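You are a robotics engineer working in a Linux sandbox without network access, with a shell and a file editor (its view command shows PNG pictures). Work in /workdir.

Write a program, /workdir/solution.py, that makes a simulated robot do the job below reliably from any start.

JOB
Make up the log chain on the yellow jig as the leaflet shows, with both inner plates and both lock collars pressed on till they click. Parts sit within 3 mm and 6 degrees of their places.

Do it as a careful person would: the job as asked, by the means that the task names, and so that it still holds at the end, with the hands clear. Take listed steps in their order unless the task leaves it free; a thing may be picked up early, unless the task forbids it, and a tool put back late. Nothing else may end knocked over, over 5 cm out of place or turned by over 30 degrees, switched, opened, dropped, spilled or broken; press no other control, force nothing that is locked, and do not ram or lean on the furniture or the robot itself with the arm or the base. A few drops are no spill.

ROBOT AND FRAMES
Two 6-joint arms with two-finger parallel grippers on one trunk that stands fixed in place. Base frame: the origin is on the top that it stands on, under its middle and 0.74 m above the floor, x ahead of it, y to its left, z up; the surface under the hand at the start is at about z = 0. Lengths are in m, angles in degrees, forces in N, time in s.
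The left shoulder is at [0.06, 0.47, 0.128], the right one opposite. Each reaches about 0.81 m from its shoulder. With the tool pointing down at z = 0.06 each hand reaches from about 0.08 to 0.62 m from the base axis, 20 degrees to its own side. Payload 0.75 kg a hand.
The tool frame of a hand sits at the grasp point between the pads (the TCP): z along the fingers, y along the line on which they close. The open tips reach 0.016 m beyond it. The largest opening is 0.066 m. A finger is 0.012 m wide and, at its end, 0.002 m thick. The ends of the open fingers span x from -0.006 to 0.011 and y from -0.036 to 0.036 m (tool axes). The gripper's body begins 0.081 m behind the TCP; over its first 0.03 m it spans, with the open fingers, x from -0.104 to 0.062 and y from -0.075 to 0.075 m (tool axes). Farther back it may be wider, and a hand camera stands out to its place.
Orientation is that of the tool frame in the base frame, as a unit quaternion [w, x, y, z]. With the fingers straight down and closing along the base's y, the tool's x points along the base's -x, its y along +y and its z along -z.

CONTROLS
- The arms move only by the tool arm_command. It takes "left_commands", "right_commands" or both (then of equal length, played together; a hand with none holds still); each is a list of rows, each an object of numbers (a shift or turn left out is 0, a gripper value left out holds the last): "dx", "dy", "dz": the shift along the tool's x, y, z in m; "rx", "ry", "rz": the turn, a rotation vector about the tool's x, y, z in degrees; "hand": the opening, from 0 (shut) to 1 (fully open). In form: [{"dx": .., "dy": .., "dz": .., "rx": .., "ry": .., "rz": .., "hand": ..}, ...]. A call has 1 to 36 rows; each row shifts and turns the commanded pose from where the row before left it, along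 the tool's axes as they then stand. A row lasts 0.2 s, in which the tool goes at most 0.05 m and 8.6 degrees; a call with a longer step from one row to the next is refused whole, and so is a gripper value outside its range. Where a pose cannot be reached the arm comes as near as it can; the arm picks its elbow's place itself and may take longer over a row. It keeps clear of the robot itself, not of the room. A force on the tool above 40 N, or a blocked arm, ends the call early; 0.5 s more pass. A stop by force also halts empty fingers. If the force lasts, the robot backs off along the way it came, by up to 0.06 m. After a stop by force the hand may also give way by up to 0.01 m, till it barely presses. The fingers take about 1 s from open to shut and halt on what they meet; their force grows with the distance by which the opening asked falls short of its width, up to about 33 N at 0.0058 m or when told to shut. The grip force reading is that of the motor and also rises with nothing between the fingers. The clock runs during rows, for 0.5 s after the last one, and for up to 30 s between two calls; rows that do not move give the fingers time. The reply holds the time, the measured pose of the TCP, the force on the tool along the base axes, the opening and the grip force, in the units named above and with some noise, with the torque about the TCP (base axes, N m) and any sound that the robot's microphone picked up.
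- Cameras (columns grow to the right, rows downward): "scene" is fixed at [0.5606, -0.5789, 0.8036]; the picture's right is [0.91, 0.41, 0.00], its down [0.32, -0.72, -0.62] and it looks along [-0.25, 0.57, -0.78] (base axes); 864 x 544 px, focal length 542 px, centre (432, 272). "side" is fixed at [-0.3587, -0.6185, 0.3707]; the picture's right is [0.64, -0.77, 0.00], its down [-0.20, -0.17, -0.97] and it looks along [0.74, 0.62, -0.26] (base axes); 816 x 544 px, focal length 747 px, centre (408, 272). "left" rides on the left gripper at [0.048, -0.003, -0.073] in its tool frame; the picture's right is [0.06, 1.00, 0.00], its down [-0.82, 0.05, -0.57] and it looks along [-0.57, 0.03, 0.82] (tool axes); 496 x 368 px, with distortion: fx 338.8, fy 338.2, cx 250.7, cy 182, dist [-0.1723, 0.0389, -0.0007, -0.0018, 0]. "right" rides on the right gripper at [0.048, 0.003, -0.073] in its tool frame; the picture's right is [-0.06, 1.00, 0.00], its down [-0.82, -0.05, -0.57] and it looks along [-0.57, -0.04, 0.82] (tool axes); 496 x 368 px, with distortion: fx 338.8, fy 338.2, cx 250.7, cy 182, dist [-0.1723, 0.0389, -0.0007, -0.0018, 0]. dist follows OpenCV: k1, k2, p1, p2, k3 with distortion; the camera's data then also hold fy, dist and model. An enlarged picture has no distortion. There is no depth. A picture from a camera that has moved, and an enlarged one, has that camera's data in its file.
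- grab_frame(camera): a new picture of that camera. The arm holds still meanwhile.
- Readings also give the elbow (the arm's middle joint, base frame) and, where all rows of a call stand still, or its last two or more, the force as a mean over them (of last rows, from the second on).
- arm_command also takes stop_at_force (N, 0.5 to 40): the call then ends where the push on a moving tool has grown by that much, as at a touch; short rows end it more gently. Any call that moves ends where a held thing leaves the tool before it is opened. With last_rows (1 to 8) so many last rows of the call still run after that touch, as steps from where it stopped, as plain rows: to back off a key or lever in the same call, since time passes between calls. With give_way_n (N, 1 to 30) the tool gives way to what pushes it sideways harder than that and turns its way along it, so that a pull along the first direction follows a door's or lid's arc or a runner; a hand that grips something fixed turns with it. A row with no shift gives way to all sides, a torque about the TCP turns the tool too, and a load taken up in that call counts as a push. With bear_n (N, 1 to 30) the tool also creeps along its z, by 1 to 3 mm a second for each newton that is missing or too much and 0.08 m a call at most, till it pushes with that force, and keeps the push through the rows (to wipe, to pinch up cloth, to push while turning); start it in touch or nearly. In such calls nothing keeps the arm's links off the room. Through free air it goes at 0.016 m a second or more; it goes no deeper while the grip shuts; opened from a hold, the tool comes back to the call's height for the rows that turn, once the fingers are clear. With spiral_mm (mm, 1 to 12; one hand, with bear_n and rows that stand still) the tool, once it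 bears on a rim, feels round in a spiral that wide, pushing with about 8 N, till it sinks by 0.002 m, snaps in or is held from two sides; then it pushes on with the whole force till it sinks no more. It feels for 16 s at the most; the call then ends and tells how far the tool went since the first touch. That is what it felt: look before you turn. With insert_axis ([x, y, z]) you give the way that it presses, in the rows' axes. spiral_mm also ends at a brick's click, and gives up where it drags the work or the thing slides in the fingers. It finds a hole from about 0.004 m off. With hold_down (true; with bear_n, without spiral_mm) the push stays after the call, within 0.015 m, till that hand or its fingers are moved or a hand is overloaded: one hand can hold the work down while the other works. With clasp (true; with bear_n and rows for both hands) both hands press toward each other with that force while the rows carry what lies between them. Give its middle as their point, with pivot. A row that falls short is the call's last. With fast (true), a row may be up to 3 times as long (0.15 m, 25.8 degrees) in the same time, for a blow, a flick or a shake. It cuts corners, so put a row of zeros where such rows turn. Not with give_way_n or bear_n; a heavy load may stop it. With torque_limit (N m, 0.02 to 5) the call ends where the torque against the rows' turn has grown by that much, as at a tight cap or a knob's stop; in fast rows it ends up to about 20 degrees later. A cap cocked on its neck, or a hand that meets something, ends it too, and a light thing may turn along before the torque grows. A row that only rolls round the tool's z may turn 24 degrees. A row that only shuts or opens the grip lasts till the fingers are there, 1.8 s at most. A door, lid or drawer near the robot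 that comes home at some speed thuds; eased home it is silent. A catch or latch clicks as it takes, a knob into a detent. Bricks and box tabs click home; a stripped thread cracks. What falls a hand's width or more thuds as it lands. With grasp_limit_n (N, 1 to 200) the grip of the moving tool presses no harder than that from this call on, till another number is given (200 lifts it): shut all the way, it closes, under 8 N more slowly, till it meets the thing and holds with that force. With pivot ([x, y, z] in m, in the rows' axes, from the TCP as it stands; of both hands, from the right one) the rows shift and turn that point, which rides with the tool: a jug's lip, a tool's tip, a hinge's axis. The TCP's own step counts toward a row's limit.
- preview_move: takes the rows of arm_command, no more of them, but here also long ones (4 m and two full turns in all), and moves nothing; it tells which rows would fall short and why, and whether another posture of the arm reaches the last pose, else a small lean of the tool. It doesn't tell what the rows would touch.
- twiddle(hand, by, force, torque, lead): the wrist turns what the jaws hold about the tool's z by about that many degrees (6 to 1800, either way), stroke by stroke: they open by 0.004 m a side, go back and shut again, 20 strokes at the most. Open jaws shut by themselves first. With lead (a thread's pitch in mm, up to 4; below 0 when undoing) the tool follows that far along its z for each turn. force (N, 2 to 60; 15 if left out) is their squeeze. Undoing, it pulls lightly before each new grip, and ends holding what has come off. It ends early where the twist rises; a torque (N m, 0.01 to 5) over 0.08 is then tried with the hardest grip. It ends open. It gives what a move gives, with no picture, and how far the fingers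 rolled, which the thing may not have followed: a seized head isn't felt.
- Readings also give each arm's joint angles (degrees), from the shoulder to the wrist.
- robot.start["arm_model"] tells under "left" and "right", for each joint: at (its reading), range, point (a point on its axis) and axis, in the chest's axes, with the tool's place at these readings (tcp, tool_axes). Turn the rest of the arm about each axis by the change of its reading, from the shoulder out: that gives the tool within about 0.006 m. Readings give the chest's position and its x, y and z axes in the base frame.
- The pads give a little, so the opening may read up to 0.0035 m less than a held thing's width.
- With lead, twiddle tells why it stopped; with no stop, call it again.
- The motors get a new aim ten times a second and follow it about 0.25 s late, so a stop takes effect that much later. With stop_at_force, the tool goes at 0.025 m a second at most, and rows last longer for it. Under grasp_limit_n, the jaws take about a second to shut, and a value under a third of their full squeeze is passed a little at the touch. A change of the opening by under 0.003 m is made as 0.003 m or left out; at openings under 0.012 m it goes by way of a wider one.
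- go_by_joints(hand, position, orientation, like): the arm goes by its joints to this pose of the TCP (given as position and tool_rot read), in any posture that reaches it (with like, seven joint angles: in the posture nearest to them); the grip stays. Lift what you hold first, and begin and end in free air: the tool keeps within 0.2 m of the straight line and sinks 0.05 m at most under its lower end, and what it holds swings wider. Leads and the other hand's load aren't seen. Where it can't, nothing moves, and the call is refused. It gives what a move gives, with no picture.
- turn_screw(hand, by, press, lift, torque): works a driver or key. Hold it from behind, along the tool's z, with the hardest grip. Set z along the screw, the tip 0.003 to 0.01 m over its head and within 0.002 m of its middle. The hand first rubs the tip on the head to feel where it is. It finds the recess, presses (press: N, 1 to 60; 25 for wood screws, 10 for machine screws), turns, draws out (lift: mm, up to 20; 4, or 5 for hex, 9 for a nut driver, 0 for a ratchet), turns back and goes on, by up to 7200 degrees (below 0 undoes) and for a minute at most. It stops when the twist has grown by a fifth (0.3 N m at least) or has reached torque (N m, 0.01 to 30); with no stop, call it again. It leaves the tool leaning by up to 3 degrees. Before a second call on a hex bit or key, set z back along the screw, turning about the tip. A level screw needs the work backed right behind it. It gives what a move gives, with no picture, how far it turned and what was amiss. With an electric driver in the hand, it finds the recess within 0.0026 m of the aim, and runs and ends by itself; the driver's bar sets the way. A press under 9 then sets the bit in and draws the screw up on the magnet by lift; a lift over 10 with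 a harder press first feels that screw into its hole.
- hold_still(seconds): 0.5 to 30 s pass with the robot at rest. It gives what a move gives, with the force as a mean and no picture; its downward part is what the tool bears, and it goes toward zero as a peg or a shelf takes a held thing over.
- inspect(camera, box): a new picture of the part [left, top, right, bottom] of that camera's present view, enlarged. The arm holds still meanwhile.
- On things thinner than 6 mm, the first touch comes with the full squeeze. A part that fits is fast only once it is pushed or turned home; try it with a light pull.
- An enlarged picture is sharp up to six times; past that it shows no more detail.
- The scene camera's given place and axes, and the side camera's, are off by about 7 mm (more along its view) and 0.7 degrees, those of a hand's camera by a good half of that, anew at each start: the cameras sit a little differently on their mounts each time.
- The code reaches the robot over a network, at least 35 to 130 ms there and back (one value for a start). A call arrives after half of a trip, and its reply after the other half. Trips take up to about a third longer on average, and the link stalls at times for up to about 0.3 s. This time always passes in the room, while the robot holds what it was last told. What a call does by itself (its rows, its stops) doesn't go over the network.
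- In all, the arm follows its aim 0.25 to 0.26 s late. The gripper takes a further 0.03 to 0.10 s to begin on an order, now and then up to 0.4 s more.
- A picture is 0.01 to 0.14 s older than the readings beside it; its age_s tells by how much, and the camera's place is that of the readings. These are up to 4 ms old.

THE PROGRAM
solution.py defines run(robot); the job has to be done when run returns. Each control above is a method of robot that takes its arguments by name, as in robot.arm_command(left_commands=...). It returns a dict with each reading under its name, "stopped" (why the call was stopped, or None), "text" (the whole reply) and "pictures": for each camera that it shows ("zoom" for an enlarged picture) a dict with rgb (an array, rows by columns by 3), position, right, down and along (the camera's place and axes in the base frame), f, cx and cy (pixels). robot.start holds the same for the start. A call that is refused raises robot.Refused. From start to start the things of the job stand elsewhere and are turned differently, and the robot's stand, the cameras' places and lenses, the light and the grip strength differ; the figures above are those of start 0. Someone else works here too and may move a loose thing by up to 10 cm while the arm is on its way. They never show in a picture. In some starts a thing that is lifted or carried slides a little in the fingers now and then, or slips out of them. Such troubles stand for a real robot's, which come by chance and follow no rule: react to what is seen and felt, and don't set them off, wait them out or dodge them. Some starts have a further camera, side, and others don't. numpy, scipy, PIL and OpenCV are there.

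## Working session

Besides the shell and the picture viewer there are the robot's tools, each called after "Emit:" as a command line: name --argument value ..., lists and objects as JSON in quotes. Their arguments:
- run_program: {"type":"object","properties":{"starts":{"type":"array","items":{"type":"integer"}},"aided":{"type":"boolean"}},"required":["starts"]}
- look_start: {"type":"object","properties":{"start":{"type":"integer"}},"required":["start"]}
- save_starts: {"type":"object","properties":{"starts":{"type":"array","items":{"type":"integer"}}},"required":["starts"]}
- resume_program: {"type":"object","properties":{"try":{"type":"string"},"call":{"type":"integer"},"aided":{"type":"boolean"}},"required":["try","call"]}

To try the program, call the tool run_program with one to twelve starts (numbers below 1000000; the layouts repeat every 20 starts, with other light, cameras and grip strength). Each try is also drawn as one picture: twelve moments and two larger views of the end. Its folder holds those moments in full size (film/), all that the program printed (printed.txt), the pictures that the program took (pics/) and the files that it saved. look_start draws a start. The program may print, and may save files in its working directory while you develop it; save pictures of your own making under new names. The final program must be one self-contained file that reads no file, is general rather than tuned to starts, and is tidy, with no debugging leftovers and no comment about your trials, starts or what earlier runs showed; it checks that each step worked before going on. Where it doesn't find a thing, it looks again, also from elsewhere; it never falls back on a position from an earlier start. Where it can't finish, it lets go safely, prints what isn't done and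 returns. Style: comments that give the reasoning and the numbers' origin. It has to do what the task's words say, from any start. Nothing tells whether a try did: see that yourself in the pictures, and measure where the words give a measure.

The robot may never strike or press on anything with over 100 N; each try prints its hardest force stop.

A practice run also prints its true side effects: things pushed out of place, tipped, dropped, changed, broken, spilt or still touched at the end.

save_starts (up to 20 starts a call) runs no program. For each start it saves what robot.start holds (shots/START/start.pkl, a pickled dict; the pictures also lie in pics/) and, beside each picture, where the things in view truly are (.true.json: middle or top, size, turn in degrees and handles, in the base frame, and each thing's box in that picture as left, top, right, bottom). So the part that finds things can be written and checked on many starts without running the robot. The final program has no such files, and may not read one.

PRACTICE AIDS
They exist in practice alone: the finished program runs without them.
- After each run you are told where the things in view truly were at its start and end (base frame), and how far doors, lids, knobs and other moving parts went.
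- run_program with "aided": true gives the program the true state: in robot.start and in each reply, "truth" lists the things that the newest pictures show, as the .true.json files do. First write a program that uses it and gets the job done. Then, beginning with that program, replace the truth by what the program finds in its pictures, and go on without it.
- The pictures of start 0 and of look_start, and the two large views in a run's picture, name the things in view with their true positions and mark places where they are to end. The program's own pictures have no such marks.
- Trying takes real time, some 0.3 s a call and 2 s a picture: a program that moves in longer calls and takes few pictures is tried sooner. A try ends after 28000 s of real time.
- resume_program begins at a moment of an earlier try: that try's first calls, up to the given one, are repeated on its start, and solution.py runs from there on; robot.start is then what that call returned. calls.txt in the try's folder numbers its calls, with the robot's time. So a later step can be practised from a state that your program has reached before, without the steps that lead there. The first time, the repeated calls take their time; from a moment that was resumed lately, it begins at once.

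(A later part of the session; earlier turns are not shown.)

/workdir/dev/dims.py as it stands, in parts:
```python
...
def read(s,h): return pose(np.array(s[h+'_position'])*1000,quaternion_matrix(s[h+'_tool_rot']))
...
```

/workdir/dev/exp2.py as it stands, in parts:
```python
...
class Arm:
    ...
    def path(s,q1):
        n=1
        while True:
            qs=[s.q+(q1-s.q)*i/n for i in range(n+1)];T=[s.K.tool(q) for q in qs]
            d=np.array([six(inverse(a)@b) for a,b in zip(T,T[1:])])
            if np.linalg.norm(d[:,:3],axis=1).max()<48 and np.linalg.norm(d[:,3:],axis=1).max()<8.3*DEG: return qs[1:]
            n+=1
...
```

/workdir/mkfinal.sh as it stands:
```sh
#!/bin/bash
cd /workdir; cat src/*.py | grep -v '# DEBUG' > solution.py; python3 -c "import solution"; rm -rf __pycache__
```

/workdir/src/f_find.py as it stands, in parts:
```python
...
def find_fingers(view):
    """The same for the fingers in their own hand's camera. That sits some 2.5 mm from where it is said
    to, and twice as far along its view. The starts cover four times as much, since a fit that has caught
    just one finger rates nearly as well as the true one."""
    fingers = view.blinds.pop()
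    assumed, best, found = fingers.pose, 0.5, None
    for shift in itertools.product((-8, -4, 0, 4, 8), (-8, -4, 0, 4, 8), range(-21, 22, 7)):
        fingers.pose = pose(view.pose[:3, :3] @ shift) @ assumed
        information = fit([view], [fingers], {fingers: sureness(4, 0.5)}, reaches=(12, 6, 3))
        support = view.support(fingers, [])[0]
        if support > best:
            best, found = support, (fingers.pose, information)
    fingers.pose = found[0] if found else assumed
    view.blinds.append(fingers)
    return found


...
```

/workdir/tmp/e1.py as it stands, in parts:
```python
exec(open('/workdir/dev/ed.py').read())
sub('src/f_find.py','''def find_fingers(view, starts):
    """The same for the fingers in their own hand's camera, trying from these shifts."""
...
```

```bash
cd /workdir && sed -n 2050,2420p solution.py
```

```text
        self.fumbles = 0                     # grips in a row that have failed

    def fill(self, slots):
        patience, shaken = PATIENCE, False
        while slots:
            count = len(slots)
            try:
                if shaken:
                    shaken = False
                    self.recover()
                self.advance(slots)
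            except Setback as trouble:
                print(f"{slots[0].kind.name}: {trouble}")
                patience, shaken = patience - (3 if isinstance(trouble, Lost) else 1), True
                if patience <= 0:
                    raise
            if len(slots) < count:
                patience = PATIENCE

    def advance(self, slots):
        """Press a part home, bring one into its slot, or lay one where it can be taken better."""
        for slot in slots:
            if slot.unpressed:
                self.press(slot)
                return slots.remove(slot)
        if slots[0].kind is BUSH_LINK and sum(slot.descents for slot in slots) >= 4:
            # The pin link lies loose in its pocket, and a link that snags on it can lift it on to a rib.
            self.bench.loose += self.bench.chain
            self.bench.chain.clear()
            return slots.clear()
        arm = next((arm for arm in self.bench.arms if arm.held), None) or self.fetch(slots)
        if arm.held.kind is not slots[0].kind:
            return self.lay_down(arm, best_spot(self.bench, arm, [], self.bench.parts(slots[0].kind)))
        placing = best_placing(arm, arm.in_hand, arm.hold, slots, self.bench.room())
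        if placing and placing.cost < RELAY + 1 + arm.held.relays and arm.misfits < 2:
            arm.misfits += 1
            self.put(arm, placing.slot, placing.spin)
            if not placing.slot.unpressed:
                slots.remove(placing.slot)
        else:
            self.lay_down(arm, best_spot(self.bench, arm, slots))

    def recover(self):
        """Note what has been dropped, and bring the hand up over the chain's pins."""
        for arm in self.bench.arms:
            if arm.has_dropped():
                self.last_seen[arm.held.kind], arm.held = arm.tool()[:3, 3], None
                arm.set_gap(arm.hold.width + RELEASE)
            if not arm.parked and lowest(arm.bodies()) < OVER_PINS:
                arm.rise(OVER_PINS - lowest(arm.bodies()))

    # ---- taking

    def fetch(self, slots):
        """Take up a part for one of the slots, or one that is in the way: on the jig, or hemming those in."""
        bench, kind = self.bench, slots[0].kind
        while bench.missing(kind):
            bench.search(kind, self.last_seen.get(kind, bench.jig.pose[:3, 3]))
        parts = [part for part in bench.parts(kind) if self.on_the_jig(part)] or bench.parts(kind)
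        if strays := [part for part in bench.loose if part.kind is not kind and part.score > 1 and self.on_the_jig(part)]:
            parts, slots = strays[:1], []
        grip = best_grip(bench, bench.arms, parts, slots)
        if not grip:
            grip, slots = self.grip_on_blocker(parts, slots), []
        if not grip or self.fumbles >= 3:
            self.draw_out(grip.part if grip else min(parts, key=lambda part: part.relays))
            raise Setback("it can't be taken where it lies")
        arm, part = grip.arm, grip.part
        self.last_seen[part.kind] = part.middle
        bench.look_closely(part, arm, arm.joints(grip.tool))
        for _ in range(3):
            grip = best_grip(bench, [arm], [part], slots)
            if not grip:
                raise Setback("no grip is free after all")
            height = self.clear_height(grip.tool, grip.gap, bench.room())
            bench.go(arm, arm.reachable(lifted(grip.tool, height + RUN_UP / 2)), grip.gap)
            arm.settle(lifted(grip.tool, height), [PINCH], 1.1, tries=3)
            if (tool := self.last_look(grip)) is not None:
                self.pick(grip._replace(tool=tool), height)
                return arm
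        raise Setback("it looks different each time")

    def on_the_jig(self, part):
        return part.middle[2] > JIG_TOP and self.bench.jig.distance([part.middle * (1, 1, 0)], 5) < 5

    def grip_on_blocker(self, parts, slots):
        """The best grip on a part without which one of these could be taken."""
        bench, grips = self.bench, []
        for other, part in itertools.product(bench.loose, parts):
            near = other is not part and apart(other.middle, part.middle) < 150
            if near and best_grip(bench, bench.arms, [part], slots, but=[other]):
                grips.append(best_grip(bench, bench.arms, [other], []))
        return min(filter(None, grips), key=lambda grip: grip.cost, default=None)

    def draw_out(self, part):
        """Move a part over the table with the fingertips, unless a close look shows that it can be taken."""
        bench = self.bench
        bench.look_closely(part)
        if self.fumbles < 3 and best_grip(bench, bench.arms, [part], []):
            return
        self.fumbles, part.relays = 0, part.relays + 1
        _, arm, tool, gap, shift = best_draw(bench, part)
        height = self.clear_height(tool, gap, bench.room())
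        bench.go(arm, arm.reachable(lifted(tool, height + RUN_UP / 2)), gap)
        arm.settle(lifted(tool, height), [PINCH], 1.1, tries=3)
        arm.lower(lifted(tool, height), tool)
        part.pose = pose(shift) @ part.pose
        self.last_seen[part.kind] = part.middle
        arm.wipe(shift, height + 20)
        bench.look_closely(part, arm)

    def clear_height(self, tool, gap, room):
        """From how high over a pose the hand has room for its run-up."""
        clearances = [room.clearance(hand_at(lifted(tool, height), gap), 11) for height in range(6, 90, 6)]
        return 12 + 6 * max((i for i, clearance in enumerate(clearances) if clearance < clearances[-1] - 1), default=0)

    def last_look(self, grip):
        """See the part between the open fingers, as it may have been moved meanwhile. Returns the grip's
        corrected pose, or None if this nearer view shows it lying otherwise and a new grip is needed."""
        bench, part = self.bench, grip.part
        view = grip.arm.look(np.vstack([part.placed(part.shape.corners), box_round(part.middle, 24)]))
        planned, scene = part.pose, bench.standing() + bench.loose
        fit([view], scene, {part: sureness([2, 2, 0.5], [0.5, 0.5, 2])}, [part], (16, 8, 4))
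        shifted, support = part.pose, view.support(part, scene)[0]
        if support < 0.6:
            # The picture before has told its distance worst, so it is sought along that line of sight.
            starts = [(support + 0.1, shifted)]
            for distance in (-8, -4, 4, 8):
                part.pose = pose(part.sight * distance) @ planned
                fit([view], scene, {part: sureness(2, 3)}, [part], (16, 8, 4))
                starts.append((view.support(part, scene)[0], part.pose))
            part.pose = max(starts, key=lambda start: start[0])[1]
            part.come_to_rest(view, scene)
            if view.support(part, scene)[0] > max(support + 0.15, 0.5):
                return None
        part.pose = shifted
        if support < 0.3:
            bench.loose.remove(part)
            raise Setback("it isn't between the fingers")
        return pose(part.placed(grip.hold.top) - carry(planned, grip.hold.top)) @ grip.tool

    def pick(self, grip, height):
        bench, (_, arm, part, hold, tool, gap) = self.bench, grip
        if arm.miss(lifted(tool, height), [PINCH]) > 1.5:
            arm.settle(lifted(tool, height), [PINCH], 1.1, tries=3)
        part.failed_grips.append(pose(-part.middle) @ tool)
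        self.fumbles += 1
        # On a thin part the tips are sent 1 mm deeper, to be sure that they touch what it lies on. Where
        # the part slopes, the lower finger lands early; the arm's spring takes it down as it closes.
        early = max(0, -fingertip_height(tool, gap + 2 * TIP_THICKNESS))
        short = arm.lower(lifted(tool, height), lifted(tool, early / 2 - (hold.height < 6))) - early / 2
        if short > 3 and fingertip_height(inverse(part.pose @ hold.pose) @ arm.tool(), hold.width) > -2.5:
            raise Setback(f"the fingers landed on something, {short:.0f} mm too high")
        arm.set_gap(0)
        if not -4.5 < arm.gap - hold.width < 1.5:
            width = arm.gap
            arm.set_gap(gap)
            raise Setback(f"the fingers closed to {width:.0f} mm")
        in_hand = inverse(arm.tool()) @ part.pose
        arm.held, arm.hold, arm.in_hand = part, hold, pose(-Y * carry(in_hand, hold.top)[1]) @ in_hand
        arm.misfits = self.fumbles = 0
        bench.loose.remove(part)
        arm.rise(max(height + 6, OVER_PINS - lowest([part]) if self.on_the_jig(part) else 0))
        if not self.check_hand(arm, arm.look(carry(arm.tool() @ arm.in_hand, part.shape.corners)), fresh=True):
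            arm.lower(arm.tool(), lifted(tool, 1))
            self.let_go(arm, height)
            raise Setback("it isn't to be made out in the fingers")
        part.failed_grips.clear()

    def check_hand(self, arm, view, fresh=False):
        """Fit the held part, which may have slid or swung in the fingers, and say whether it is made out. Over
        the chain other edges lie near its own, so after the first fit a new pose has to be clearly the better."""
        if arm.has_dropped():
            raise Setback("it slipped out of the fingers")
        tool, found = arm.tool(), arm.bodies()[-1]
        best = -1 if fresh else view.support(found, [])[0] + 0.04
        slides = [pose(shift) for shift in ((0, 0, 0), (2.5, 0, 0), (-2.5, 0, 0), (0, 0, 3), (0, 0, 6), (5, 0, 0), (-5, 0, 0))]
        turns = [(0, y, z) for y in range(-32, 33, 8) for z in (range(-18, 19, 6) if arm.held.kind.period else (0,))]
        turns += [(x, 0, 0) for x in (8, -8, 18, -18, 30, -30)]
        swings = [pose(PINCH, np.array(angles) * DEG) @ pose(-PINCH) for angles in sorted(turns, key=np.linalg.norm)]
        for change in slides + swings:
            held = Body(arm.held.shape, tool @ change @ arm.in_hand)
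            fit([view], [held], {held: sureness(2, 3)}, reaches=(24, 12, 6, 4))
            support = view.support(held, [])[0]
            if support > best + 0.05:
                best, found = support, held
            if best > 0.55:
                break
        # True fits rate 0.45 to 0.85, chance ones on what lies behind the part under 0.4.
        if best < 0.42:
            return False
        arm.in_hand = inverse(tool) @ found.pose
        view.blinds.append(found)
        return True

    # ---- putting

    def check_chain(self, view):
        """Fit the camera to the jig and the parts on it. Returns the pose that takes
        the bench's coordinates to where the arm's readings have things here."""
        bench, read = self.bench, view.pose
        free = {view: sureness(1.5, 0.25), **{part: level_sureness(0.5, 0.5) for part in bench.chain}}
        fit([view], [bench.jig, *bench.chain], free, reaches=(16, 8, 4))
        return read @ inverse(view.pose)

    def sight(self, arm, slot, spin):
        """The tool's pose that seats the held part, from one picture of both."""
        seat = slot.seat()
        view = arm.look(np.vstack([carry(arm.tool() @ arm.in_hand, slot.kind.shape.corners),
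                                   box_round(seat[:3, 3], slot.kind.radius + 22)]))
        if not self.check_hand(arm, view):
            raise Setback("it isn't to be made out in the fingers")
        return self.check_chain(view) @ slot.seat() @ spin @ inverse(arm.in_hand)

    def put(self, arm, slot, spin):
        part, arm.clicked = arm.held, False
        try:
            self.insert(arm, slot, spin)
            self.let_go(arm, slot.entry + 8)
        except Setback:
            # What slips out of the fingers over its place may well have fallen into it.
            if not arm.has_dropped() or apart(arm.bodies()[-1].pose[:3, 3], slot.seat()[:3, 3]) > 15:
                raise
            self.recover()
        waits = slot.pressed and not arm.clicked
        self.verify(arm, part, slot, lifted(slot.seat(), CATCH * waits))
        slot.unpressed = part if waits else None

    def insert(self, arm, slot, spin):
        bench, part = self.bench, arm.held
        goal, seat = slot.seat() @ spin @ inverse(arm.in_hand), slot.seat()[2, 3]
        wait, shaft = slot.rims[0] + 3 - seat, slot.entry + 2 - slot.rims[0]
        holes = part.kind.holes
        bench.go(arm, arm.reachable(lifted(goal, wait + shaft + RUN_UP / 2)))
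        arm.settle(lifted(goal, wait + shaft), carry(arm.in_hand, holes), 1, tries=1)
        goal = self.sight(arm, slot, spin)
        for attempt in range(5):
            aimed = goal
            arm.settle(lifted(aimed, wait), carry(arm.in_hand, holes), slot.play / 3, 4, shaft)
            goal = self.sight(arm, slot, spin)
            if arm.miss(lifted(goal, wait), carry(arm.in_hand, holes)) < slot.play * (0.45 + 0.2 * attempt):
                break
            # A stretched arm may sag till the part rests on the rims, where friction holds it aside.
            wait -= min(0, arm.short_of(lifted(goal, wait)))
        else:
            raise Setback("it can't be held over its place")
        aimed = lifted(aimed, goal[2, 3] - aimed[2, 3])
        drop = max(0, slot.floor - fingertip_height(aimed, arm.hold.width))
        # It is tried 5 mm past each rim before it goes on, so a snag is met with a few newtons only.
        height, slot.descents = wait, slot.descents + 1
        for rim in slot.rims:
            if rim - 5 - seat > drop + 2:
                start, height = height, rim - 5 - seat
                if self.work_down(arm, lifted(aimed, start), lifted(aimed, height), 1) and part.kind.period:
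                    # A long part gives way by swinging in the fingers, so only a picture tells if it is on.
                    self.check_hand(arm, arm.look(arm.bodies()[-1].placed(part.shape.corners)))
                    if arm.bodies()[-1].placed(holes)[:, 2].max() > rim - 3:
                        raise Setback("one end has caught on a rim")
        # On a rim it would stand 4 mm high, at a push fit's catch 1 mm.
        self.work_down(arm, lifted(aimed, height), lifted(aimed, drop), 2.5)

    def work_down(self, arm, start, goal, slack):
        """Lower the part, and wiggle it if it stops more than `slack` short. Returns whether it did."""
        snagged = arm.lower(start, goal) > slack
        for radius in (3, 4.5):
            if arm.short_of(goal) > slack:
                arm.wiggle(goal, radius)
        if arm.short_of(goal) > slack:
            raise Setback(f"it stops {arm.short_of(goal):.0f} mm short")
        return snagged

    def press(self, slot):
        """Push a part home with the fingertips on its top: held by its sides, it would slide
        in the fingers at about the force that the click takes (20 N)."""
        bench, part = self.bench, slot.unpressed
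        if len(slot.failed_presses) >= 3:
            bench.chain.remove(part)
            bench.loose.append(part)
            slot.unpressed, slot.failed_presses = None, []
            raise Setback("it has to be put on anew")
        arm, planned = best_press(bench, slot)
        slot.failed_presses.append(planned)
        height, in_slot = max(6, OVER_PINS - fingertip_height(planned, PRESSING_GAP)), inverse(slot.seat()) @ planned
        bench.go(arm, arm.reachable(lifted(planned, height + RUN_UP / 2)), PRESSING_GAP)
        arm.settle(lifted(planned, height), [PINCH], 1, tries=1)
        goal = self.check_chain(arm.look(box_round(part.middle, part.kind.radius + 22))) @ slot.seat() @ in_slot
        arm.settle(lifted(goal, 6), [PINCH], 0.8, shaft=height - 6)
        arm.clicked = False
        arm.lower(lifted(goal, 6), goal)
        arm.press(goal)
        if not arm.clicked:
            # One hole may be resting on its bush's rim.
            arm.wiggle(goal, 3, 6)
            arm.press(goal)
        arm.rise(height + 6)
        if not arm.clicked:
            raise Setback("it doesn't click")
        part.pose = levelled(part.pose, slot.seat()[2, 3])

    def let_go(self, arm, height):
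        arm.set_gap(arm.hold.width + RELEASE)
        arm.held = None
        arm.rise(max(15, height - fingertip_height(arm.tool(), arm.gap)))

    def verify(self, arm, part, slot, place):
        """See that the part lies in its place. If it doesn't, it is a loose part again."""
        bench, scene = self.bench, self.bench.standing()
        self.last_seen[part.kind] = place[:3, 3]
        part.pose = place
        bench.loose.append(part)
        view = bench.close_view(arm, part.middle, part.kind.radius + 35, arm.q)
        view.blinds.append(part)
        self.check_chain(view)
        view.blinds.pop()
        best = part.find_over(view, scene, slot.snags())
        found = part.pose
        if best < 0.42:
            bench.loose.remove(part)
            raise Setback("it isn't in its place")
        # One picture tells the height to about 2 mm; what has caught on a rim lies 4 mm high or more.
        level = levelled(found, place[2, 3], view.eye)
        aside = np.linalg.norm(carry(level, part.kind.holes) - carry(place, part.kind.holes), axis=1).max()
        if found[2, 3] - place[2, 3] > 3 or aside > slot.aside or lean_of(found) > slot.aslant:
            raise Setback("it hasn't gone home")
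        part.pose = level
        bench.loose.remove(part)
        bench.chain.append(part)

    def lay_down(self, arm, tool):
        bench, part = self.bench, arm.held
        height = max(20, self.clear_height(tool, arm.gap + RELEASE, bench.room()))
        bench.go(arm, arm.reachable(lifted(tool, height + RUN_UP / 2)))
        arm.settle(lifted(tool, height), [PINCH], 1.5, tries=2)
        arm.lower(lifted(tool, height), lifted(tool, -0.5))
        part.pose = levelled(arm.tool() @ arm.in_hand, 0)
        part.relays += 1
        self.let_go(arm, height)
        bench.loose.append(part)

    def withdraw(self):
        """Lay down whatever is still held and draw both hands back."""
        for arm in self.bench.arms:
            for _ in range(3):
                try:
                    self.recover()
                    if arm.held:
                        self.lay_down(arm, best_spot(self.bench, arm, []))
                    self.bench.park(arm)
                    break
                except Setback as trouble:
                    print(f"{arm.side} hand: {trouble}")


def run(robot):
    bench = Bench(robot)
    job, undone = Job(bench), PARTS
    try:
        bench.survey()
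        for slots in leaflet_steps(bench):
            undone = PARTS[PARTS.index(slots[0].kind):]
            job.fill(slots)
        undone = ()
    except (Setback, robot.Refused) as trouble:
        print(f"Giving up: {trouble}. Not done: {', '.join(kind.name for kind in undone)}.")
    job.withdraw()
    if not undone:
        print("The chain is made up; both inner plates and both collars have clicked.")
```

```bash
cd /workdir && python3 - <<'E'
p='src/f_find.py'
s=open(p).read()
old='''    to, and twice as far along its view. The starts cover four times as much, since a fit that has caught
    just one finger rates nearly as well as the true one."""'''
new='''    to, and twice as far along its view. The first guesses cover four times as much, since a fit that has
    caught just one finger rates nearly as well as the true one."""'''
assert old in s
open(p,'w').write(s.replace(old,new))
E
./mkfinal.sh && diff solution.py old/final_033.py; grep -n "open(\|import os\|pickle\|truth" solution.py
```

```text
1402,1403c1402,1403
<     to, and twice as far along its view. The first guesses cover four times as much, since a fit that has
<     caught just one finger rates nearly as well as the true one."""
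---
>     to, and twice as far along its view. The starts cover four times as much, since a fit that has caught
>     just one finger rates nearly as well as the true one."""
```

Emit:
run_program --starts '[582340,914461,77702,305523,468884,629945,153066,790287,241108,866651,39994,555537]'

```text
start 582340: the program ran to its end; ended at 1035 s after 642 calls; force stops 0; side effects: none; picture: runs/034_start582340/film.png
truly, at the start (base frame, m): pin link middle [0.292, 0.239, 0.029], turned 111.0 degrees; bush link middle [0.221, 0.017, 0.017], turned -17.0 degrees; chain roller middle [0.255, 0.151, 0.013], turned -65.0 degrees; chain roller middle [0.249, -0.104, 0.013], turned 117.0 degrees; brass shim middle [0.425, 0.149, 0.001], turned 105.0 degrees; bush link middle [0.456, 0.321, 0.017], turned -108.0 degrees; chain roller middle [0.461, -0.157, 0.013], turned 146.0 degrees; chain roller middle [0.171, -0.07, 0.013], turned 158.0 degrees; brass shim middle [0.276, -0.181, 0.001], turned -152.0 degrees; spur plate middle [0.428, -0.261, 0.014], turned -91.0 degrees; inner plate middle [0.195, -0.229, 0.002], turned -62.0 degrees; lock collar middle [0.439, -0.061, 0.006], turned -81.0 degrees; inner plate middle [0.355, -0.26, 0.014], turned -90.0 degrees; lock collar middle [0.461, -0.352, 0.006], turned 8.0 degrees; sanding arbor middle [0.305, -0.43, 0.061], turned -90.0 degrees; pilot drill middle [0.305, -0.49, 0.059], turned 90.0 degrees
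truly, at the end (base frame, m): pin link middle [0.355, -0.026, 0.041], turned -90.0 degrees; bush link middle [0.355, -0.091, 0.033], turned 90.0 degrees; chain roller middle [0.354, 0.074, 0.033], turned -64.0 degrees; chain roller middle [0.355, -0.124, 0.033], turned 109.0 degrees; brass shim middle [0.354, 0.007, 0.052], turned -44.0 degrees; bush link middle [0.354, 0.041, 0.033], turned 90.0 degrees; chain roller middle [0.355, -0.059, 0.033], turned 163.0 degrees; chain roller middle [0.354, 0.007, 0.033], turned 119.0 degrees; brass shim middle [0.355, -0.058, 0.052], turned -143.0 degrees; spur plate middle [0.367, -0.025, 0.055], turned -90.0 degrees; inner plate middle [0.354, 0.041, 0.049], turned 90.0 degrees; lock collar middle [0.354, 0.007, 0.063], turned -67.0 degrees; inner plate middle [0.355, -0.091, 0.049], turned -90.0 degrees; lock collar middle [0.355, -0.059, 0.063], turned 54.0 degrees; pilot drill middle [0.305, -0.49, 0.059], turned 90.0 degrees; sanding arbor middle [0.305, -0.43, 0.061], turned -90.0 degrees
pin link: it hasn't gone home
pin link: it hasn't gone home
spur plate: stopped in row 6 (right hand): the held thing left the tool; the commanded pose is now the measured one
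The chain is made up; both inner plates and both collars have clicked.

start 914461: the program ran to its end; ended at 936 s after 569 calls; force stops 0; side effects: none; picture: runs/034_start914461/film.png
truly, at the start (base frame, m): pin link middle [0.17, 0.367, 0.029], turned -85.0 degrees; bush link middle [0.116, 0.106, 0.017], turned -83.0 degrees; chain roller middle [0.528, 0.332, 0.013], turned -26.0 degrees; chain roller middle [0.321, 0.28, 0.013], turned -140.0 degrees; brass shim middle [0.469, 0.213, 0.001], turned 115.0 degrees; bush link middle [0.412, 0.292, 0.017], turned 164.0 degrees; chain roller middle [0.173, 0.045, 0.013], turned -57.0 degrees; chain roller middle [0.184, 0.198, 0.013], turned 22.0 degrees; brass shim middle [0.246, -0.01, 0.001], turned -63.0 degrees; spur plate middle [0.459, -0.156, 0.014], turned -95.0 degrees; inner plate middle [0.227, -0.151, 0.002], turned -91.0 degrees; lock collar middle [0.455, 0.008, 0.006], turned 120.0 degrees; inner plate middle [0.353, -0.155, 0.014], turned -88.0 degrees; lock collar middle [0.436, -0.072, 0.006], turned 16.0 degrees; sanding arbor middle [0.305, -0.33, 0.061], turned -90.0 degrees; leaflet middle [0.643, 0.067, 0.133], turned -90.0 degrees
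truly, at the end (base frame, m): pin link middle [0.355, 0.075, 0.041], turned 89.0 degrees; bush link middle [0.355, 0.009, 0.033], turned 90.0 degrees; chain roller middle [0.355, 0.042, 0.033], turned -114.0 degrees; chain roller middle [0.354, 0.174, 0.033], turned -142.0 degrees; brass shim middle [0.355, 0.108, 0.052], turned 132.0 degrees; bush link middle [0.355, 0.141, 0.033], turned -89.0 degrees; chain roller middle [0.355, -0.024, 0.033], turned 96.0 degrees; chain roller middle [0.355, 0.108, 0.033], turned 23.0 degrees; brass shim middle [0.355, 0.042, 0.052], turned -62.0 degrees; spur plate middle [0.368, 0.075, 0.055], turned -91.0 degrees; inner plate middle [0.355, 0.009, 0.049], turned -90.0 degrees; lock collar middle [0.356, 0.108, 0.063], turned 137.0 degrees; inner plate middle [0.355, 0.141, 0.049], turned -89.0 degrees; lock collar middle [0.355, 0.042, 0.063], turned -75.0 degrees; pilot drill middle [0.305, -0.39, 0.059], turned 90.0 degrees; thumb screw middle [0.305, -0.44, 0.034], turned 90.0 degrees
The chain is made up; both inner plates and both collars have clicked.

start 77702: the program ran to its end; ended at 1041 s after 731 calls; force stops 0; side effects: none; picture: runs/034_start77702/film.png
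truly, at the start (base frame, m): pin link middle [0.322, 0.211, 0.029], turned -139.0 degrees; bush link middle [0.44, 0.246, 0.017], turned -68.0 degrees; chain roller middle [0.425, 0.039, 0.013], turned -135.0 degrees; chain roller middle [0.25, 0.093, 0.013], turned 94.0 degrees; brass shim middle [0.184, -0.054, 0.001], turned 144.0 degrees; bush link middle [0.194, 0.267, 0.017], turned 63.0 degrees; chain roller middle [0.429, -0.167, 0.013], turned -98.0 degrees; chain roller middle [0.183, 0.073, 0.013], turned 6.0 degrees; brass shim middle [0.131, -0.014, 0.001], turned 23.0 degrees; spur plate middle [0.474, -0.257, 0.014], turned -76.0 degrees; inner plate middle [0.179, -0.258, 0.002], turned -71.0 degrees; lock collar middle [0.479, -0.058, 0.006], turned -63.0 degrees; inner plate middle [0.264, -0.265, 0.014], turned -88.0 degrees; lock collar middle [0.491, -0.142, 0.006], turned 61.0 degrees; sanding arbor middle [0.305, -0.43, 0.061], turned -90.0 degrees; leaflet middle [0.632, -0.004, 0.133], turned -89.0 degrees
truly, at the end (base frame, m): pin link middle [0.355, -0.025, 0.041], turned 91.0 degrees; bush link middle [0.355, -0.091, 0.033], turned -90.0 degrees; chain roller middle [0.353, 0.008, 0.033], turned -138.0 degrees; chain roller middle [0.356, -0.059, 0.033], turned -42.0 degrees; brass shim middle [0.355, -0.059, 0.052], turned 124.0 degrees; bush link middle [0.354, 0.041, 0.033], turned -91.0 degrees; chain roller middle [0.355, -0.125, 0.033], turned -85.0 degrees; chain roller middle [0.354, 0.074, 0.033], turned 31.0 degrees; brass shim middle [0.354, 0.007, 0.052], turned -107.0 degrees; spur plate middle [0.366, -0.025, 0.055], turned -90.0 degrees; inner plate middle [0.354, 0.041, 0.049], turned 89.0 degrees; lock collar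 middle [0.354, 0.007, 0.063], turned -37.0 degrees; inner plate middle [0.355, -0.091, 0.049], turned -91.0 degrees; lock collar middle [0.355, -0.058, 0.063], turned 103.0 degrees; pilot drill middle [0.305, -0.49, 0.059], turned 90.0 degrees; sanding arbor middle [0.305, -0.43, 0.061], turned -90.0 degrees
pin link: it hasn't gone home
lock collar: it isn't between the fingers
The chain is made up; both inner plates and both collars have clicked.

start 305523: the program ran to its end; ended at 939 s after 620 calls; force stops 0; side effects: none; picture: runs/034_start305523/film.png
truly, at the start (base frame, m): pin link middle [0.047, 0.238, 0.029], turned -172.0 degrees; bush link middle [0.12, -0.032, 0.017], turned 76.0 degrees; chain roller middle [0.437, 0.312, 0.013], turned 41.0 degrees; chain roller middle [0.204, 0.278, 0.013], turned 24.0 degrees; brass shim middle [0.45, 0.389, 0.001], turned -158.0 degrees; bush link middle [0.354, 0.301, 0.017], turned -110.0 degrees; chain roller middle [0.382, 0.169, 0.013], turned -161.0 degrees; chain roller middle [0.226, 0.032, 0.013], turned -130.0 degrees; brass shim middle [0.067, 0.167, 0.001], turned 137.0 degrees; spur plate middle [0.427, -0.183, 0.013], turned -89.0 degrees; inner plate middle [0.199, -0.095, 0.009], turned -89.0 degrees; lock collar middle [0.405, -0.008, 0.006], turned 98.0 degrees; inner plate middle [0.28, -0.2, 0.013], turned -91.0 degrees; lock collar middle [0.345, -0.093, 0.006], turned 173.0 degrees; leaflet middle [0.596, 0.082, 0.133], turned -91.0 degrees; sanding arbor middle [0.255, -0.33, 0.061], turned -90.0 degrees
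truly, at the end (base frame, m): pin link middle [0.304, 0.076, 0.041], turned 90.0 degrees; bush link middle [0.305, 0.01, 0.033], turned -90.0 degrees; chain roller middle [0.304, 0.174, 0.033], turned 8.0 degrees; chain roller middle [0.304, 0.043, 0.033], turned 25.0 degrees; brass shim middle [0.304, 0.042, 0.052], turned 153.0 degrees; bush link middle [0.304, 0.141, 0.033], turned -90.0 degrees; chain roller middle [0.304, 0.108, 0.033], turned -175.0 degrees; chain roller middle [0.305, -0.024, 0.033], turned -146.0 degrees; brass shim middle [0.304, 0.108, 0.052], turned 136.0 degrees; spur plate middle [0.316, 0.075, 0.055], turned -90.0 degrees; inner plate middle [0.305, 0.01, 0.049], turned -90.0 degrees; lock collar middle [0.304, 0.109, 0.063], turned -83.0 degrees; inner plate middle [0.304, 0.141, 0.049], turned 90.0 degrees; lock collar middle [0.304, 0.043, 0.063], turned 170.0 degrees; pilot drill middle [0.255, -0.39, 0.059], turned 90.0 degrees; thumb screw middle [0.255, -0.44, 0.034], turned 90.0 degrees
bush link: it isn't between the fingers
inner plate: it hasn't gone home
The chain is made up; both inner plates and both collars have clicked.

start 468884: the program ran to its end; ended at 938 s after 613 calls; force stops 0; side effects: none; picture: runs/034_start468884/film.png
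truly, at the start (base frame, m): pin link middle [0.199, 0.285, 0.029], turned 97.0 degrees; bush link middle [0.185, 0.049, 0.017], turned 45.0 degrees; chain roller middle [0.065, 0.207, 0.013], turned -54.0 degrees; chain roller middle [0.103, -0.135, 0.013], turned -178.0 degrees; brass shim middle [0.397, 0.021, 0.008], turned -71.0 degrees; bush link middle [0.281, 0.235, 0.017], turned 65.0 degrees; chain roller middle [0.404, 0.257, 0.013], turned 58.0 degrees; chain roller middle [0.052, -0.11, 0.013], turned -67.0 degrees; brass shim middle [0.348, 0.194, 0.001], turned 69.0 degrees; spur plate middle [0.412, -0.215, 0.014], turned -105.0 degrees; inner plate middle [0.239, -0.213, 0.014], turned -101.0 degrees; lock collar middle [0.399, 0.187, 0.006], turned 100.0 degrees; inner plate middle [0.3, -0.204, 0.014], turned -95.0 degrees; lock collar middle [0.48, -0.265, 0.006], turned 17.0 degrees; sanding arbor middle [0.255, -0.38, 0.061], turned -90.0 degrees; leaflet middle [0.574, 0.014, 0.133], turned -92.0 degrees
truly, at the end (base frame, m): pin link middle [0.304, 0.026, 0.041], turned 90.0 degrees; bush link middle [0.304, -0.041, 0.033], turned 91.0 degrees; chain roller middle [0.304, 0.124, 0.033], turned -98.0 degrees; chain roller middle [0.304, -0.074, 0.033], turned 168.0 degrees; brass shim middle [0.304, -0.008, 0.052], turned 18.0 degrees; bush link middle [0.304, 0.091, 0.033], turned 90.0 degrees; chain roller middle [0.304, 0.058, 0.033], turned 28.0 degrees; chain roller middle [0.304, -0.008, 0.033], turned -81.0 degrees; brass shim middle [0.304, 0.058, 0.052], turned 54.0 degrees; spur plate middle [0.316, 0.025, 0.055], turned -90.0 degrees; inner plate middle [0.304, -0.041, 0.049], turned -90.0 degrees; lock collar middle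 [0.304, 0.059, 0.063], turned 83.0 degrees; inner plate middle [0.304, 0.091, 0.049], turned -91.0 degrees; lock collar middle [0.304, -0.007, 0.063], turned 104.0 degrees; pilot drill middle [0.255, -0.44, 0.059], turned 90.0 degrees; sanding arbor middle [0.255, -0.38, 0.061], turned -90.0 degrees
The chain is made up; both inner plates and both collars have clicked.

start 629945: the program ran to its end; ended at 1235 s after 867 calls; force stops 0; side effects: none; picture: runs/034_start629945/film.png
truly, at the start (base frame, m): pin link middle [0.253, 0.281, 0.029], turned -174.0 degrees; bush link middle [0.481, 0.243, 0.017], turned 103.0 degrees; chain roller middle [0.295, 0.391, 0.013], turned -120.0 degrees; chain roller middle [0.35, 0.269, 0.013], turned -109.0 degrees; brass shim middle [0.498, 0.02, 0.001], turned 87.0 degrees; bush link middle [0.397, 0.391, 0.017], turned 29.0 degrees; chain roller middle [0.132, 0.028, 0.013], turned -104.0 degrees; chain roller middle [0.24, 0.049, 0.013], turned -146.0 degrees; brass shim middle [0.309, 0.059, 0.007], turned 144.0 degrees; spur plate middle [0.479, -0.17, 0.014], turned -99.0 degrees; inner plate middle [0.3, -0.202, 0.013], turned -89.0 degrees; lock collar middle [0.435, 0.013, 0.006], turned 74.0 degrees; inner plate middle [0.255, -0.055, 0.002], turned -97.0 degrees; lock collar middle [0.386, -0.24, 0.006], turned -25.0 degrees; sanding arbor middle [0.305, -0.33, 0.061], turned -90.0 degrees; leaflet middle [0.648, 0.051, 0.133], turned -90.0 degrees
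truly, at the end (base frame, m): pin link middle [0.355, 0.075, 0.041], turned -90.0 degrees; bush link middle [0.355, 0.009, 0.033], turned 89.0 degrees; chain roller middle [0.355, 0.108, 0.033], turned -157.0 degrees; chain roller middle [0.354, 0.173, 0.033], turned -122.0 degrees; brass shim middle [0.355, 0.107, 0.052], turned 89.0 degrees; bush link middle [0.355, 0.14, 0.033], turned 90.0 degrees; chain roller middle [0.354, -0.024, 0.033], turned -175.0 degrees; chain roller middle [0.355, 0.042, 0.033], turned -131.0 degrees; brass shim middle [0.355, 0.042, 0.052], turned -84.0 degrees; spur plate middle [0.367, 0.075, 0.055], turned -90.0 degrees; inner plate middle [0.355, 0.009, 0.049], turned 89.0 degrees; lock collar middle [0.355, 0.042, 0.063], turned 90.0 degrees; inner plate middle [0.355, 0.14, 0.049], turned 91.0 degrees; lock collar middle [0.355, 0.108, 0.063], turned 21.0 degrees; pilot drill middle [0.305, -0.39, 0.059], turned 90.0 degrees; thumb screw middle [0.305, -0.44, 0.034], turned 90.0 degrees
roller: the fingers closed to 0 mm
roller: it isn't where it was
spur plate: it isn't in its place
The chain is made up; both inner plates and both collars have clicked.

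start 153066: the program ran to its end; ended at 944 s after 644 calls; force stops 0; side effects: none; picture: runs/034_start153066/film.png
truly, at the start (base frame, m): pin link middle [0.104, 0.093, 0.029], turned -28.0 degrees; bush link middle [0.34, 0.241, 0.017], turned -54.0 degrees; chain roller middle [0.14, -0.079, 0.013], turned -173.0 degrees; chain roller middle [0.204, 0.104, 0.013], turned 71.0 degrees; brass shim middle [0.256, -0.056, 0.001], turned 138.0 degrees; bush link middle [0.112, 0.264, 0.017], turned 175.0 degrees; chain roller middle [0.201, -0.045, 0.013], turned 158.0 degrees; chain roller middle [0.101, -0.135, 0.013], turned -173.0 degrees; brass shim middle [0.138, 0.201, 0.001], turned -44.0 degrees; spur plate middle [0.388, -0.202, 0.014], turned -89.0 degrees; inner plate middle [0.217, -0.256, 0.012], turned -118.0 degrees; lock collar middle [0.379, 0.159, 0.006], turned -137.0 degrees; inner plate middle [0.323, -0.209, 0.014], turned -92.0 degrees; lock collar middle [0.466, -0.281, 0.006], turned -86.0 degrees; wide washer middle [0.385, -0.4, 0.014], turned 90.0 degrees; sanding arbor middle [0.255, -0.38, 0.061], turned -90.0 degrees
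truly, at the end (base frame, m): pin link middle [0.305, 0.024, 0.041], turned 90.0 degrees; bush link middle [0.305, 0.091, 0.033], turned -90.0 degrees; chain roller middle [0.305, -0.009, 0.033], turned 145.0 degrees; chain roller middle [0.305, 0.058, 0.033], turned 71.0 degrees; brass shim middle [0.305, -0.008, 0.052], turned 18.0 degrees; bush link middle [0.305, -0.041, 0.033], turned -90.0 degrees; chain roller middle [0.305, -0.075, 0.033], turned 142.0 degrees; chain roller middle [0.305, 0.124, 0.033], turned -151.0 degrees; spur plate middle [0.318, 0.025, 0.055], turned -90.0 degrees; inner plate middle [0.305, 0.091, 0.049], turned 90.0 degrees; lock collar middle [0.305, 0.057, 0.063], turned -151.0 degrees; inner plate middle [0.305, -0.041, 0.049], turned -90.0 degrees; lock collar middle [0.305, -0.009, 0.063], turned -25.0 degrees; pilot drill middle [0.255, -0.44, 0.059], turned 90.0 degrees; thumb screw middle [0.255, -0.49, 0.034], turned 90.0 degrees; sanding arbor middle [0.255, -0.38, 0.061], turned -90.0 degrees
The chain is made up; both inner plates and both collars have clicked.

start 790287: the program ran to its end; ended at 909 s after 642 calls; force stops 0; side effects: none; picture: runs/034_start790287/film.png
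truly, at the start (base frame, m): pin link middle [0.187, 0.218, 0.029], turned -5.0 degrees; bush link middle [0.208, 0.32, 0.017], turned 3.0 degrees; chain roller middle [0.301, 0.36, 0.013], turned 135.0 degrees; chain roller middle [0.163, 0.035, 0.013], turned 176.0 degrees; brass shim middle [0.13, 0.111, 0.001], turned 9.0 degrees; bush link middle [0.059, 0.317, 0.017], turned -117.0 degrees; chain roller middle [0.098, -0.111, 0.013], turned 6.0 degrees; chain roller middle [0.091, -0.166, 0.013], turned -51.0 degrees; brass shim middle [0.192, 0.119, 0.001], turned 127.0 degrees; spur plate middle [0.332, -0.21, 0.014], turned -90.0 degrees; inner plate middle [0.173, -0.214, 0.014], turned -94.0 degrees; lock collar middle [0.333, -0.039, 0.006], turned 99.0 degrees; inner plate middle [0.237, -0.211, 0.014], turned -77.0 degrees; lock collar middle [0.317, -0.29, 0.006], turned 175.0 degrees; leaflet middle [0.516, 0.118, 0.133], turned -89.0 degrees; sanding arbor middle [0.205, -0.38, 0.061], turned -90.0 degrees
truly, at the end (base frame, m): pin link middle [0.255, 0.025, 0.041], turned 90.0 degrees; bush link middle [0.255, -0.041, 0.033], turned 91.0 degrees; chain roller middle [0.255, 0.124, 0.033], turned 106.0 degrees; chain roller middle [0.255, 0.059, 0.033], turned 149.0 degrees; bush link middle [0.255, 0.091, 0.033], turned -90.0 degrees; chain roller middle [0.255, -0.009, 0.033], turned -70.0 degrees; chain roller middle [0.255, -0.075, 0.033], turned 5.0 degrees; brass shim middle [0.255, 0.058, 0.052], turned 80.0 degrees; spur plate middle [0.267, 0.025, 0.055], turned -90.0 degrees; inner plate middle [0.255, -0.041, 0.049], turned -90.0 degrees; lock collar middle [0.255, 0.058, 0.063], turned 123.0 degrees; inner plate middle [0.255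, 0.091, 0.049], turned 90.0 degrees; lock collar middle [0.255, -0.008, 0.063], turned -141.0 degrees; brass washer middle [0.335, -0.475, 0.014], turned 90.0 degrees; wide washer middle [0.335, -0.4, 0.014], turned 90.0 degrees; thumb screw middle [0.205, -0.49, 0.034], turned 90.0 degrees
lock collar: it isn't between the fingers
The chain is made up; both inner plates and both collars have clicked.

start 241108: the program ran to its end; ended at 913 s after 686 calls; force stops 0; side effects: none; picture: runs/034_start241108/film.png
truly, at the start (base frame, m): pin link middle [0.24, 0.134, 0.029], turned -87.0 degrees; bush link middle [0.18, 0.239, 0.017], turned -1.0 degrees; chain roller middle [0.174, 0.314, 0.013], turned 74.0 degrees; chain roller middle [0.178, 0.011, 0.013], turned -85.0 degrees; brass shim middle [0.4, 0.204, 0.001], turned -30.0 degrees; bush link middle [0.466, 0.311, 0.017], turned 122.0 degrees; chain roller middle [0.434, -0.024, 0.013], turned -76.0 degrees; chain roller middle [0.286, 0.002, 0.013], turned -91.0 degrees; brass shim middle [0.372, 0.279, 0.001], turned 115.0 degrees; spur plate middle [0.447, -0.215, 0.014], turned -93.0 degrees; inner plate middle [0.232, -0.134, 0.002], turned -114.0 degrees; lock collar middle [0.485, -0.062, 0.006], turned -10.0 degrees; inner plate middle [0.355, -0.21, 0.014], turned -90.0 degrees; lock collar middle [0.373, -0.124, 0.006], turned 175.0 degrees; sanding arbor middle [0.305, -0.38, 0.061], turned -90.0 degrees; pilot drill middle [0.305, -0.44, 0.059], turned 90.0 degrees
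truly, at the end (base frame, m): pin link middle [0.354, 0.024, 0.041], turned -90.0 degrees; bush link middle [0.355, 0.09, 0.033], turned 89.0 degrees; chain roller middle [0.354, -0.008, 0.033], turned -135.0 degrees; chain roller middle [0.354, 0.057, 0.033], turned -25.0 degrees; brass shim middle [0.354, -0.009, 0.052], turned -55.0 degrees; bush link middle [0.354, -0.041, 0.033], turned -90.0 degrees; chain roller middle [0.354, -0.075, 0.033], turned -63.0 degrees; chain roller middle [0.354, 0.123, 0.033], turned -75.0 degrees; brass shim middle [0.355, 0.057, 0.052], turned 77.0 degrees; spur plate middle [0.367, 0.024, 0.055], turned -90.0 degrees; inner plate middle [0.354, -0.041, 0.049], turned -89.0 degrees; lock collar middle [0.354, 0.057, 0.063], turned 3.0 degrees; inner plate middle [0.355, 0.09, 0.049], turned -91.0 degrees; lock collar middle [0.354, -0.009, 0.063], turned 158.0 degrees; pilot drill middle [0.305, -0.44, 0.059], turned 90.0 degrees; thumb screw middle [0.305, -0.49, 0.034], turned 90.0 degrees
bush link: it isn't between the fingers
roller: stopped in row 1 (right hand): the held thing left the tool; the commanded pose is now the measured one
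The chain is made up; both inner plates and both collars have clicked.

start 866651: the program ran to its end; ended at 951 s after 630 calls; force stops 0; side effects: none; picture: runs/034_start866651/film.png
truly, at the start (base frame, m): pin link middle [0.226, 0.222, 0.029], turned 80.0 degrees; bush link middle [0.377, 0.358, 0.017], turned 64.0 degrees; chain roller middle [0.251, 0.134, 0.013], turned 80.0 degrees; chain roller middle [0.142, 0.256, 0.013], turned 31.0 degrees; brass shim middle [0.475, 0.132, 0.01], turned -14.0 degrees; bush link middle [0.457, 0.22, 0.017], turned 19.0 degrees; chain roller middle [0.42, 0.021, 0.013], turned -55.0 degrees; chain roller middle [0.246, 0.015, 0.013], turned -169.0 degrees; brass shim middle [0.352, 0.233, 0.001], turned 137.0 degrees; spur plate middle [0.447, -0.187, 0.013], turned -90.0 degrees; inner plate middle [0.216, -0.199, 0.002], turned -73.0 degrees; lock collar middle [0.506, -0.115, 0.006], turned 150.0 degrees; inner plate middle [0.369, -0.202, 0.014], turned -90.0 degrees; lock collar middle [0.394, -0.324, 0.006], turned -22.0 degrees; sanding arbor middle [0.305, -0.38, 0.061], turned -90.0 degrees; pilot drill middle [0.305, -0.44, 0.059], turned 90.0 degrees
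truly, at the end (base frame, m): pin link middle [0.355, 0.025, 0.041], turned 90.0 degrees; bush link middle [0.355, 0.091, 0.033], turned 90.0 degrees; chain roller middle [0.354, 0.057, 0.033], turned 61.0 degrees; chain roller middle [0.354, 0.124, 0.033], turned 63.0 degrees; brass shim middle [0.354, -0.008, 0.052], turned 179.0 degrees; bush link middle [0.354, -0.041, 0.033], turned -89.0 degrees; chain roller middle [0.354, -0.008, 0.033], turned -70.0 degrees; chain roller middle [0.355, -0.074, 0.033], turned 177.0 degrees; brass shim middle [0.354, 0.058, 0.052], turned 110.0 degrees; spur plate middle [0.366, 0.024, 0.055], turned -90.0 degrees; inner plate middle [0.355, 0.091, 0.049], turned -91.0 degrees; lock collar middle [0.355, 0.058, 0.063], turned 176.0 degrees; inner plate middle [0.354, -0.041, 0.049], turned -89.0 degrees; lock collar middle [0.354, -0.008, 0.063], turned -113.0 degrees; pilot drill middle [0.305, -0.44, 0.059], turned 90.0 degrees; thumb screw middle [0.305, -0.49, 0.034], turned 90.0 degrees
roller: it isn't between the fingers
The chain is made up; both inner plates and both collars have clicked.

start 39994: the program ran to its end; ended at 956 s after 606 calls; force stops 0; side effects: none; picture: runs/034_start39994/film.png
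truly, at the start (base frame, m): pin link middle [0.205, 0.384, 0.029], turned 133.0 degrees; bush link middle [0.376, 0.386, 0.017], turned 60.0 degrees; chain roller middle [0.117, 0.163, 0.013], turned 54.0 degrees; chain roller middle [0.238, 0.304, 0.013], turned 101.0 degrees; brass shim middle [0.201, -0.002, 0.001], turned 1.0 degrees; bush link middle [0.5, 0.358, 0.017], turned 78.0 degrees; chain roller middle [0.355, 0.126, 0.013], turned -50.0 degrees; chain roller middle [0.337, 0.275, 0.013], turned 75.0 degrees; brass shim middle [0.343, -0.206, 0.007], turned -6.0 degrees; spur plate middle [0.438, -0.171, 0.014], turned -96.0 degrees; inner plate middle [0.176, -0.106, 0.002], turned -82.0 degrees; lock collar middle [0.449, 0.107, 0.006], turned -161.0 degrees; inner plate middle [0.279, -0.156, 0.014], turned -92.0 degrees; lock collar middle [0.303, -0.274, 0.006], turned -170.0 degrees; leaflet middle [0.595, 0.067, 0.133], turned -89.0 degrees; sanding arbor middle [0.255, -0.33, 0.061], turned -90.0 degrees
truly, at the end (base frame, m): pin link middle [0.304, 0.076, 0.041], turned 90.0 degrees; bush link middle [0.304, 0.142, 0.033], turned 89.0 degrees; chain roller middle [0.304, -0.023, 0.033], turned 130.0 degrees; chain roller middle [0.304, 0.042, 0.033], turned 88.0 degrees; brass shim middle [0.304, 0.043, 0.052], turned 19.0 degrees; bush link middle [0.304, 0.01, 0.033], turned 91.0 degrees; chain roller middle [0.304, 0.175, 0.033], turned -63.0 degrees; chain roller middle [0.304, 0.108, 0.033], turned 56.0 degrees; brass shim middle [0.304, 0.109, 0.052], turned 13.0 degrees; spur plate middle [0.316, 0.076, 0.055], turned -90.0 degrees; inner plate middle [0.304, 0.142, 0.049], turned -91.0 degrees; lock collar middle [0.304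, 0.043, 0.063], turned 137.0 degrees; inner plate middle [0.304, 0.01, 0.049], turned -89.0 degrees; lock collar middle [0.304, 0.109, 0.063], turned 56.0 degrees; pilot drill middle [0.255, -0.39, 0.059], turned 90.0 degrees; thumb screw middle [0.255, -0.44, 0.034], turned 90.0 degrees
bush link: it isn't between the fingers
The chain is made up; both inner plates and both collars have clicked.

start 555537: the program ran to its end; ended at 1115 s after 654 calls; force stops 0; side effects: none; picture: runs/034_start555537/film.png
truly, at the start (base frame, m): pin link middle [0.153, -0.005, 0.029], turned 93.0 degrees; bush link middle [0.129, 0.122, 0.017], turned -131.0 degrees; chain roller middle [0.431, -0.071, 0.013], turned 69.0 degrees; chain roller middle [0.47, 0.224, 0.013], turned -70.0 degrees; brass shim middle [0.323, 0.095, 0.013], turned 142.0 degrees; bush link middle [0.255, -0.023, 0.017], turned 109.0 degrees; chain roller middle [0.266, -0.114, 0.013], turned -11.0 degrees; chain roller middle [0.115, -0.154, 0.013], turned 125.0 degrees; brass shim middle [0.328, 0.175, 0.001], turned -99.0 degrees; spur plate middle [0.458, -0.172, 0.014], turned -90.0 degrees; inner plate middle [0.305, -0.204, 0.014], turned -89.0 degrees; lock collar middle [0.484, -0.031, 0.006], turned -6.0 degrees; inner plate middle [0.362, -0.246, 0.014], turned -90.0 degrees; lock collar middle [0.553, -0.274, 0.006], turned 99.0 degrees; sanding arbor middle [0.305, -0.38, 0.061], turned -90.0 degrees; pilot drill middle [0.305, -0.44, 0.059], turned 90.0 degrees
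truly, at the end (base frame, m): pin link middle [0.354, 0.024, 0.041], turned 90.0 degrees; bush link middle [0.355, -0.041, 0.033], turned -89.0 degrees; chain roller middle [0.354, -0.009, 0.033], turned 85.0 degrees; chain roller middle [0.354, 0.124, 0.033], turned -85.0 degrees; brass shim middle [0.354, 0.057, 0.052], turned -86.0 degrees; bush link middle [0.355, 0.091, 0.033], turned -91.0 degrees; chain roller middle [0.355, -0.074, 0.033], turned -23.0 degrees; brass shim middle [0.354, -0.009, 0.052], turned -83.0 degrees; spur plate middle [0.366, 0.024, 0.055], turned -90.0 degrees; inner plate middle [0.355, -0.041, 0.049], turned -89.0 degrees; lock collar middle [0.354, 0.057, 0.063], turned 23.0 degrees; inner plate middle [0.355, 0.091, 0.049], turned -91.0 degrees; lock collar middle [0.354, -0.009, 0.063], turned 26.0 degrees; pilot drill middle [0.305, -0.44, 0.059], turned 90.0 degrees; thumb screw middle [0.305, -0.49, 0.034], turned 90.0 degrees; sanding arbor middle [0.305, -0.38, 0.061], turned -90.0 degrees
pin link: it hasn't gone home
shim: it stops 11 mm short
lock collar: it isn't between the fingers
The chain is made up; both inner plates and both collars have clicked.
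```

```bash
cd /workdir && for s in 153066 790287 555537; do echo == $s; ls runs/034_start$s; ls runs/034_start$s/pics | grep png | tail -32 | tr '\n' ' '; echo; done
```

```text
== 153066
calls.txt
film
film.png
pics
printed.txt
solution.py
579_zoom.png 584_zoom.png 589_zoom.png 592_zoom.png 593_zoom.png 595_zoom.png 596_zoom.png 606_zoom.png 607_zoom.png 608_zoom.png 611_zoom.png 612_zoom.png 617_zoom.png 621_zoom.png 624_zoom.png 625_zoom.png 628_zoom.png 629_zoom.png 635_zoom.png 636_zoom.png 637_zoom.png 640_zoom.png 641_zoom.png 653_zoom.png 657_zoom.png 662_zoom.png 665_zoom.png 667_zoom.png 674_zoom.png 675_zoom.png 676_zoom.png 680_zoom.png 
== 790287
calls.txt
film
film.png
pics
printed.txt
solution.py
566_zoom.png 570_zoom.png 574_zoom.png 578_zoom.png 581_zoom.png 584_zoom.png 591_zoom.png 592_zoom.png 595_zoom.png 599_zoom.png 603_zoom.png 606_zoom.png 610_zoom.png 618_zoom.png 623_zoom.png 624_zoom.png 625_zoom.png 636_zoom.png 640_zoom.png 643_zoom.png 644_zoom.png 647_zoom.png 649_zoom.png 653_zoom.png 658_zoom.png 661_zoom.png 664_zoom.png 675_zoom.png 680_zoom.png 681_zoom.png 682_zoom.png 683_zoom.png 
== 555537
calls.txt
film
film.png
pics
printed.txt
solution.py
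576_zoom.png 577_zoom.png 580_zoom.png 581_zoom.png 586_zoom.png 593_zoom.png 596_zoom.png 601_zoom.png 609_zoom.png 610_zoom.png 612_zoom.png 616_zoom.png 619_zoom.png 621_zoom.png 623_zoom.png 627_zoom.png 631_zoom.png 635_zoom.png 637_zoom.png 647_zoom.png 648_zoom.png 649_zoom.png 652_zoom.png 663_zoom.png 669_zoom.png 673_zoom.png 676_zoom.png 681_zoom.png 685_zoom.png 693_zoom.png 694_zoom.png 698_zoom.png 
```

```bash
cd /workdir && cat > /tmp/sheet.py <<'E'
import sys,glob,cv2,numpy as np,os
def sheet(run,lo,hi,out,cols=6,w=260,h=195):
    fs=sorted(glob.glob(f'runs/{run}/pics/*_zoom.png'),key=lambda f:int(os.path.basename(f).split('_')[0]))[lo:hi]
    tiles=[]
    for f in fs:
        im=cv2.imread(f); s=min(w/im.shape[1],h/im.shape[0]); im=cv2.resize(im,None,fx=s,fy=s,interpolation=cv2.INTER_AREA)
        t=np.zeros((h,w,3),np.uint8); t[:im.shape[0],:im.shape[1]]=im[:h,:w]
        cv2.putText(t,os.path.basename(f)[:3],(3,14),0,0.5,(0,255,255),1); tiles.append(t)
    while len(tiles)%cols: tiles.append(np.zeros((h,w,3),np.uint8))
    cv2.imwrite(out,np.vstack([np.hstack(tiles[i:i+cols]) for i in range(0,len(tiles),cols)]))
sheet('034_start153066',-36,-12,'/tmp/s153066.png')
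sheet('034_start790287',-36,-12,'/tmp/s790287.png')
sheet('034_start555537',-72,-42,'/tmp/s555537.png')
E
python3 /tmp/sheet.py
```

```text
(no output)
```

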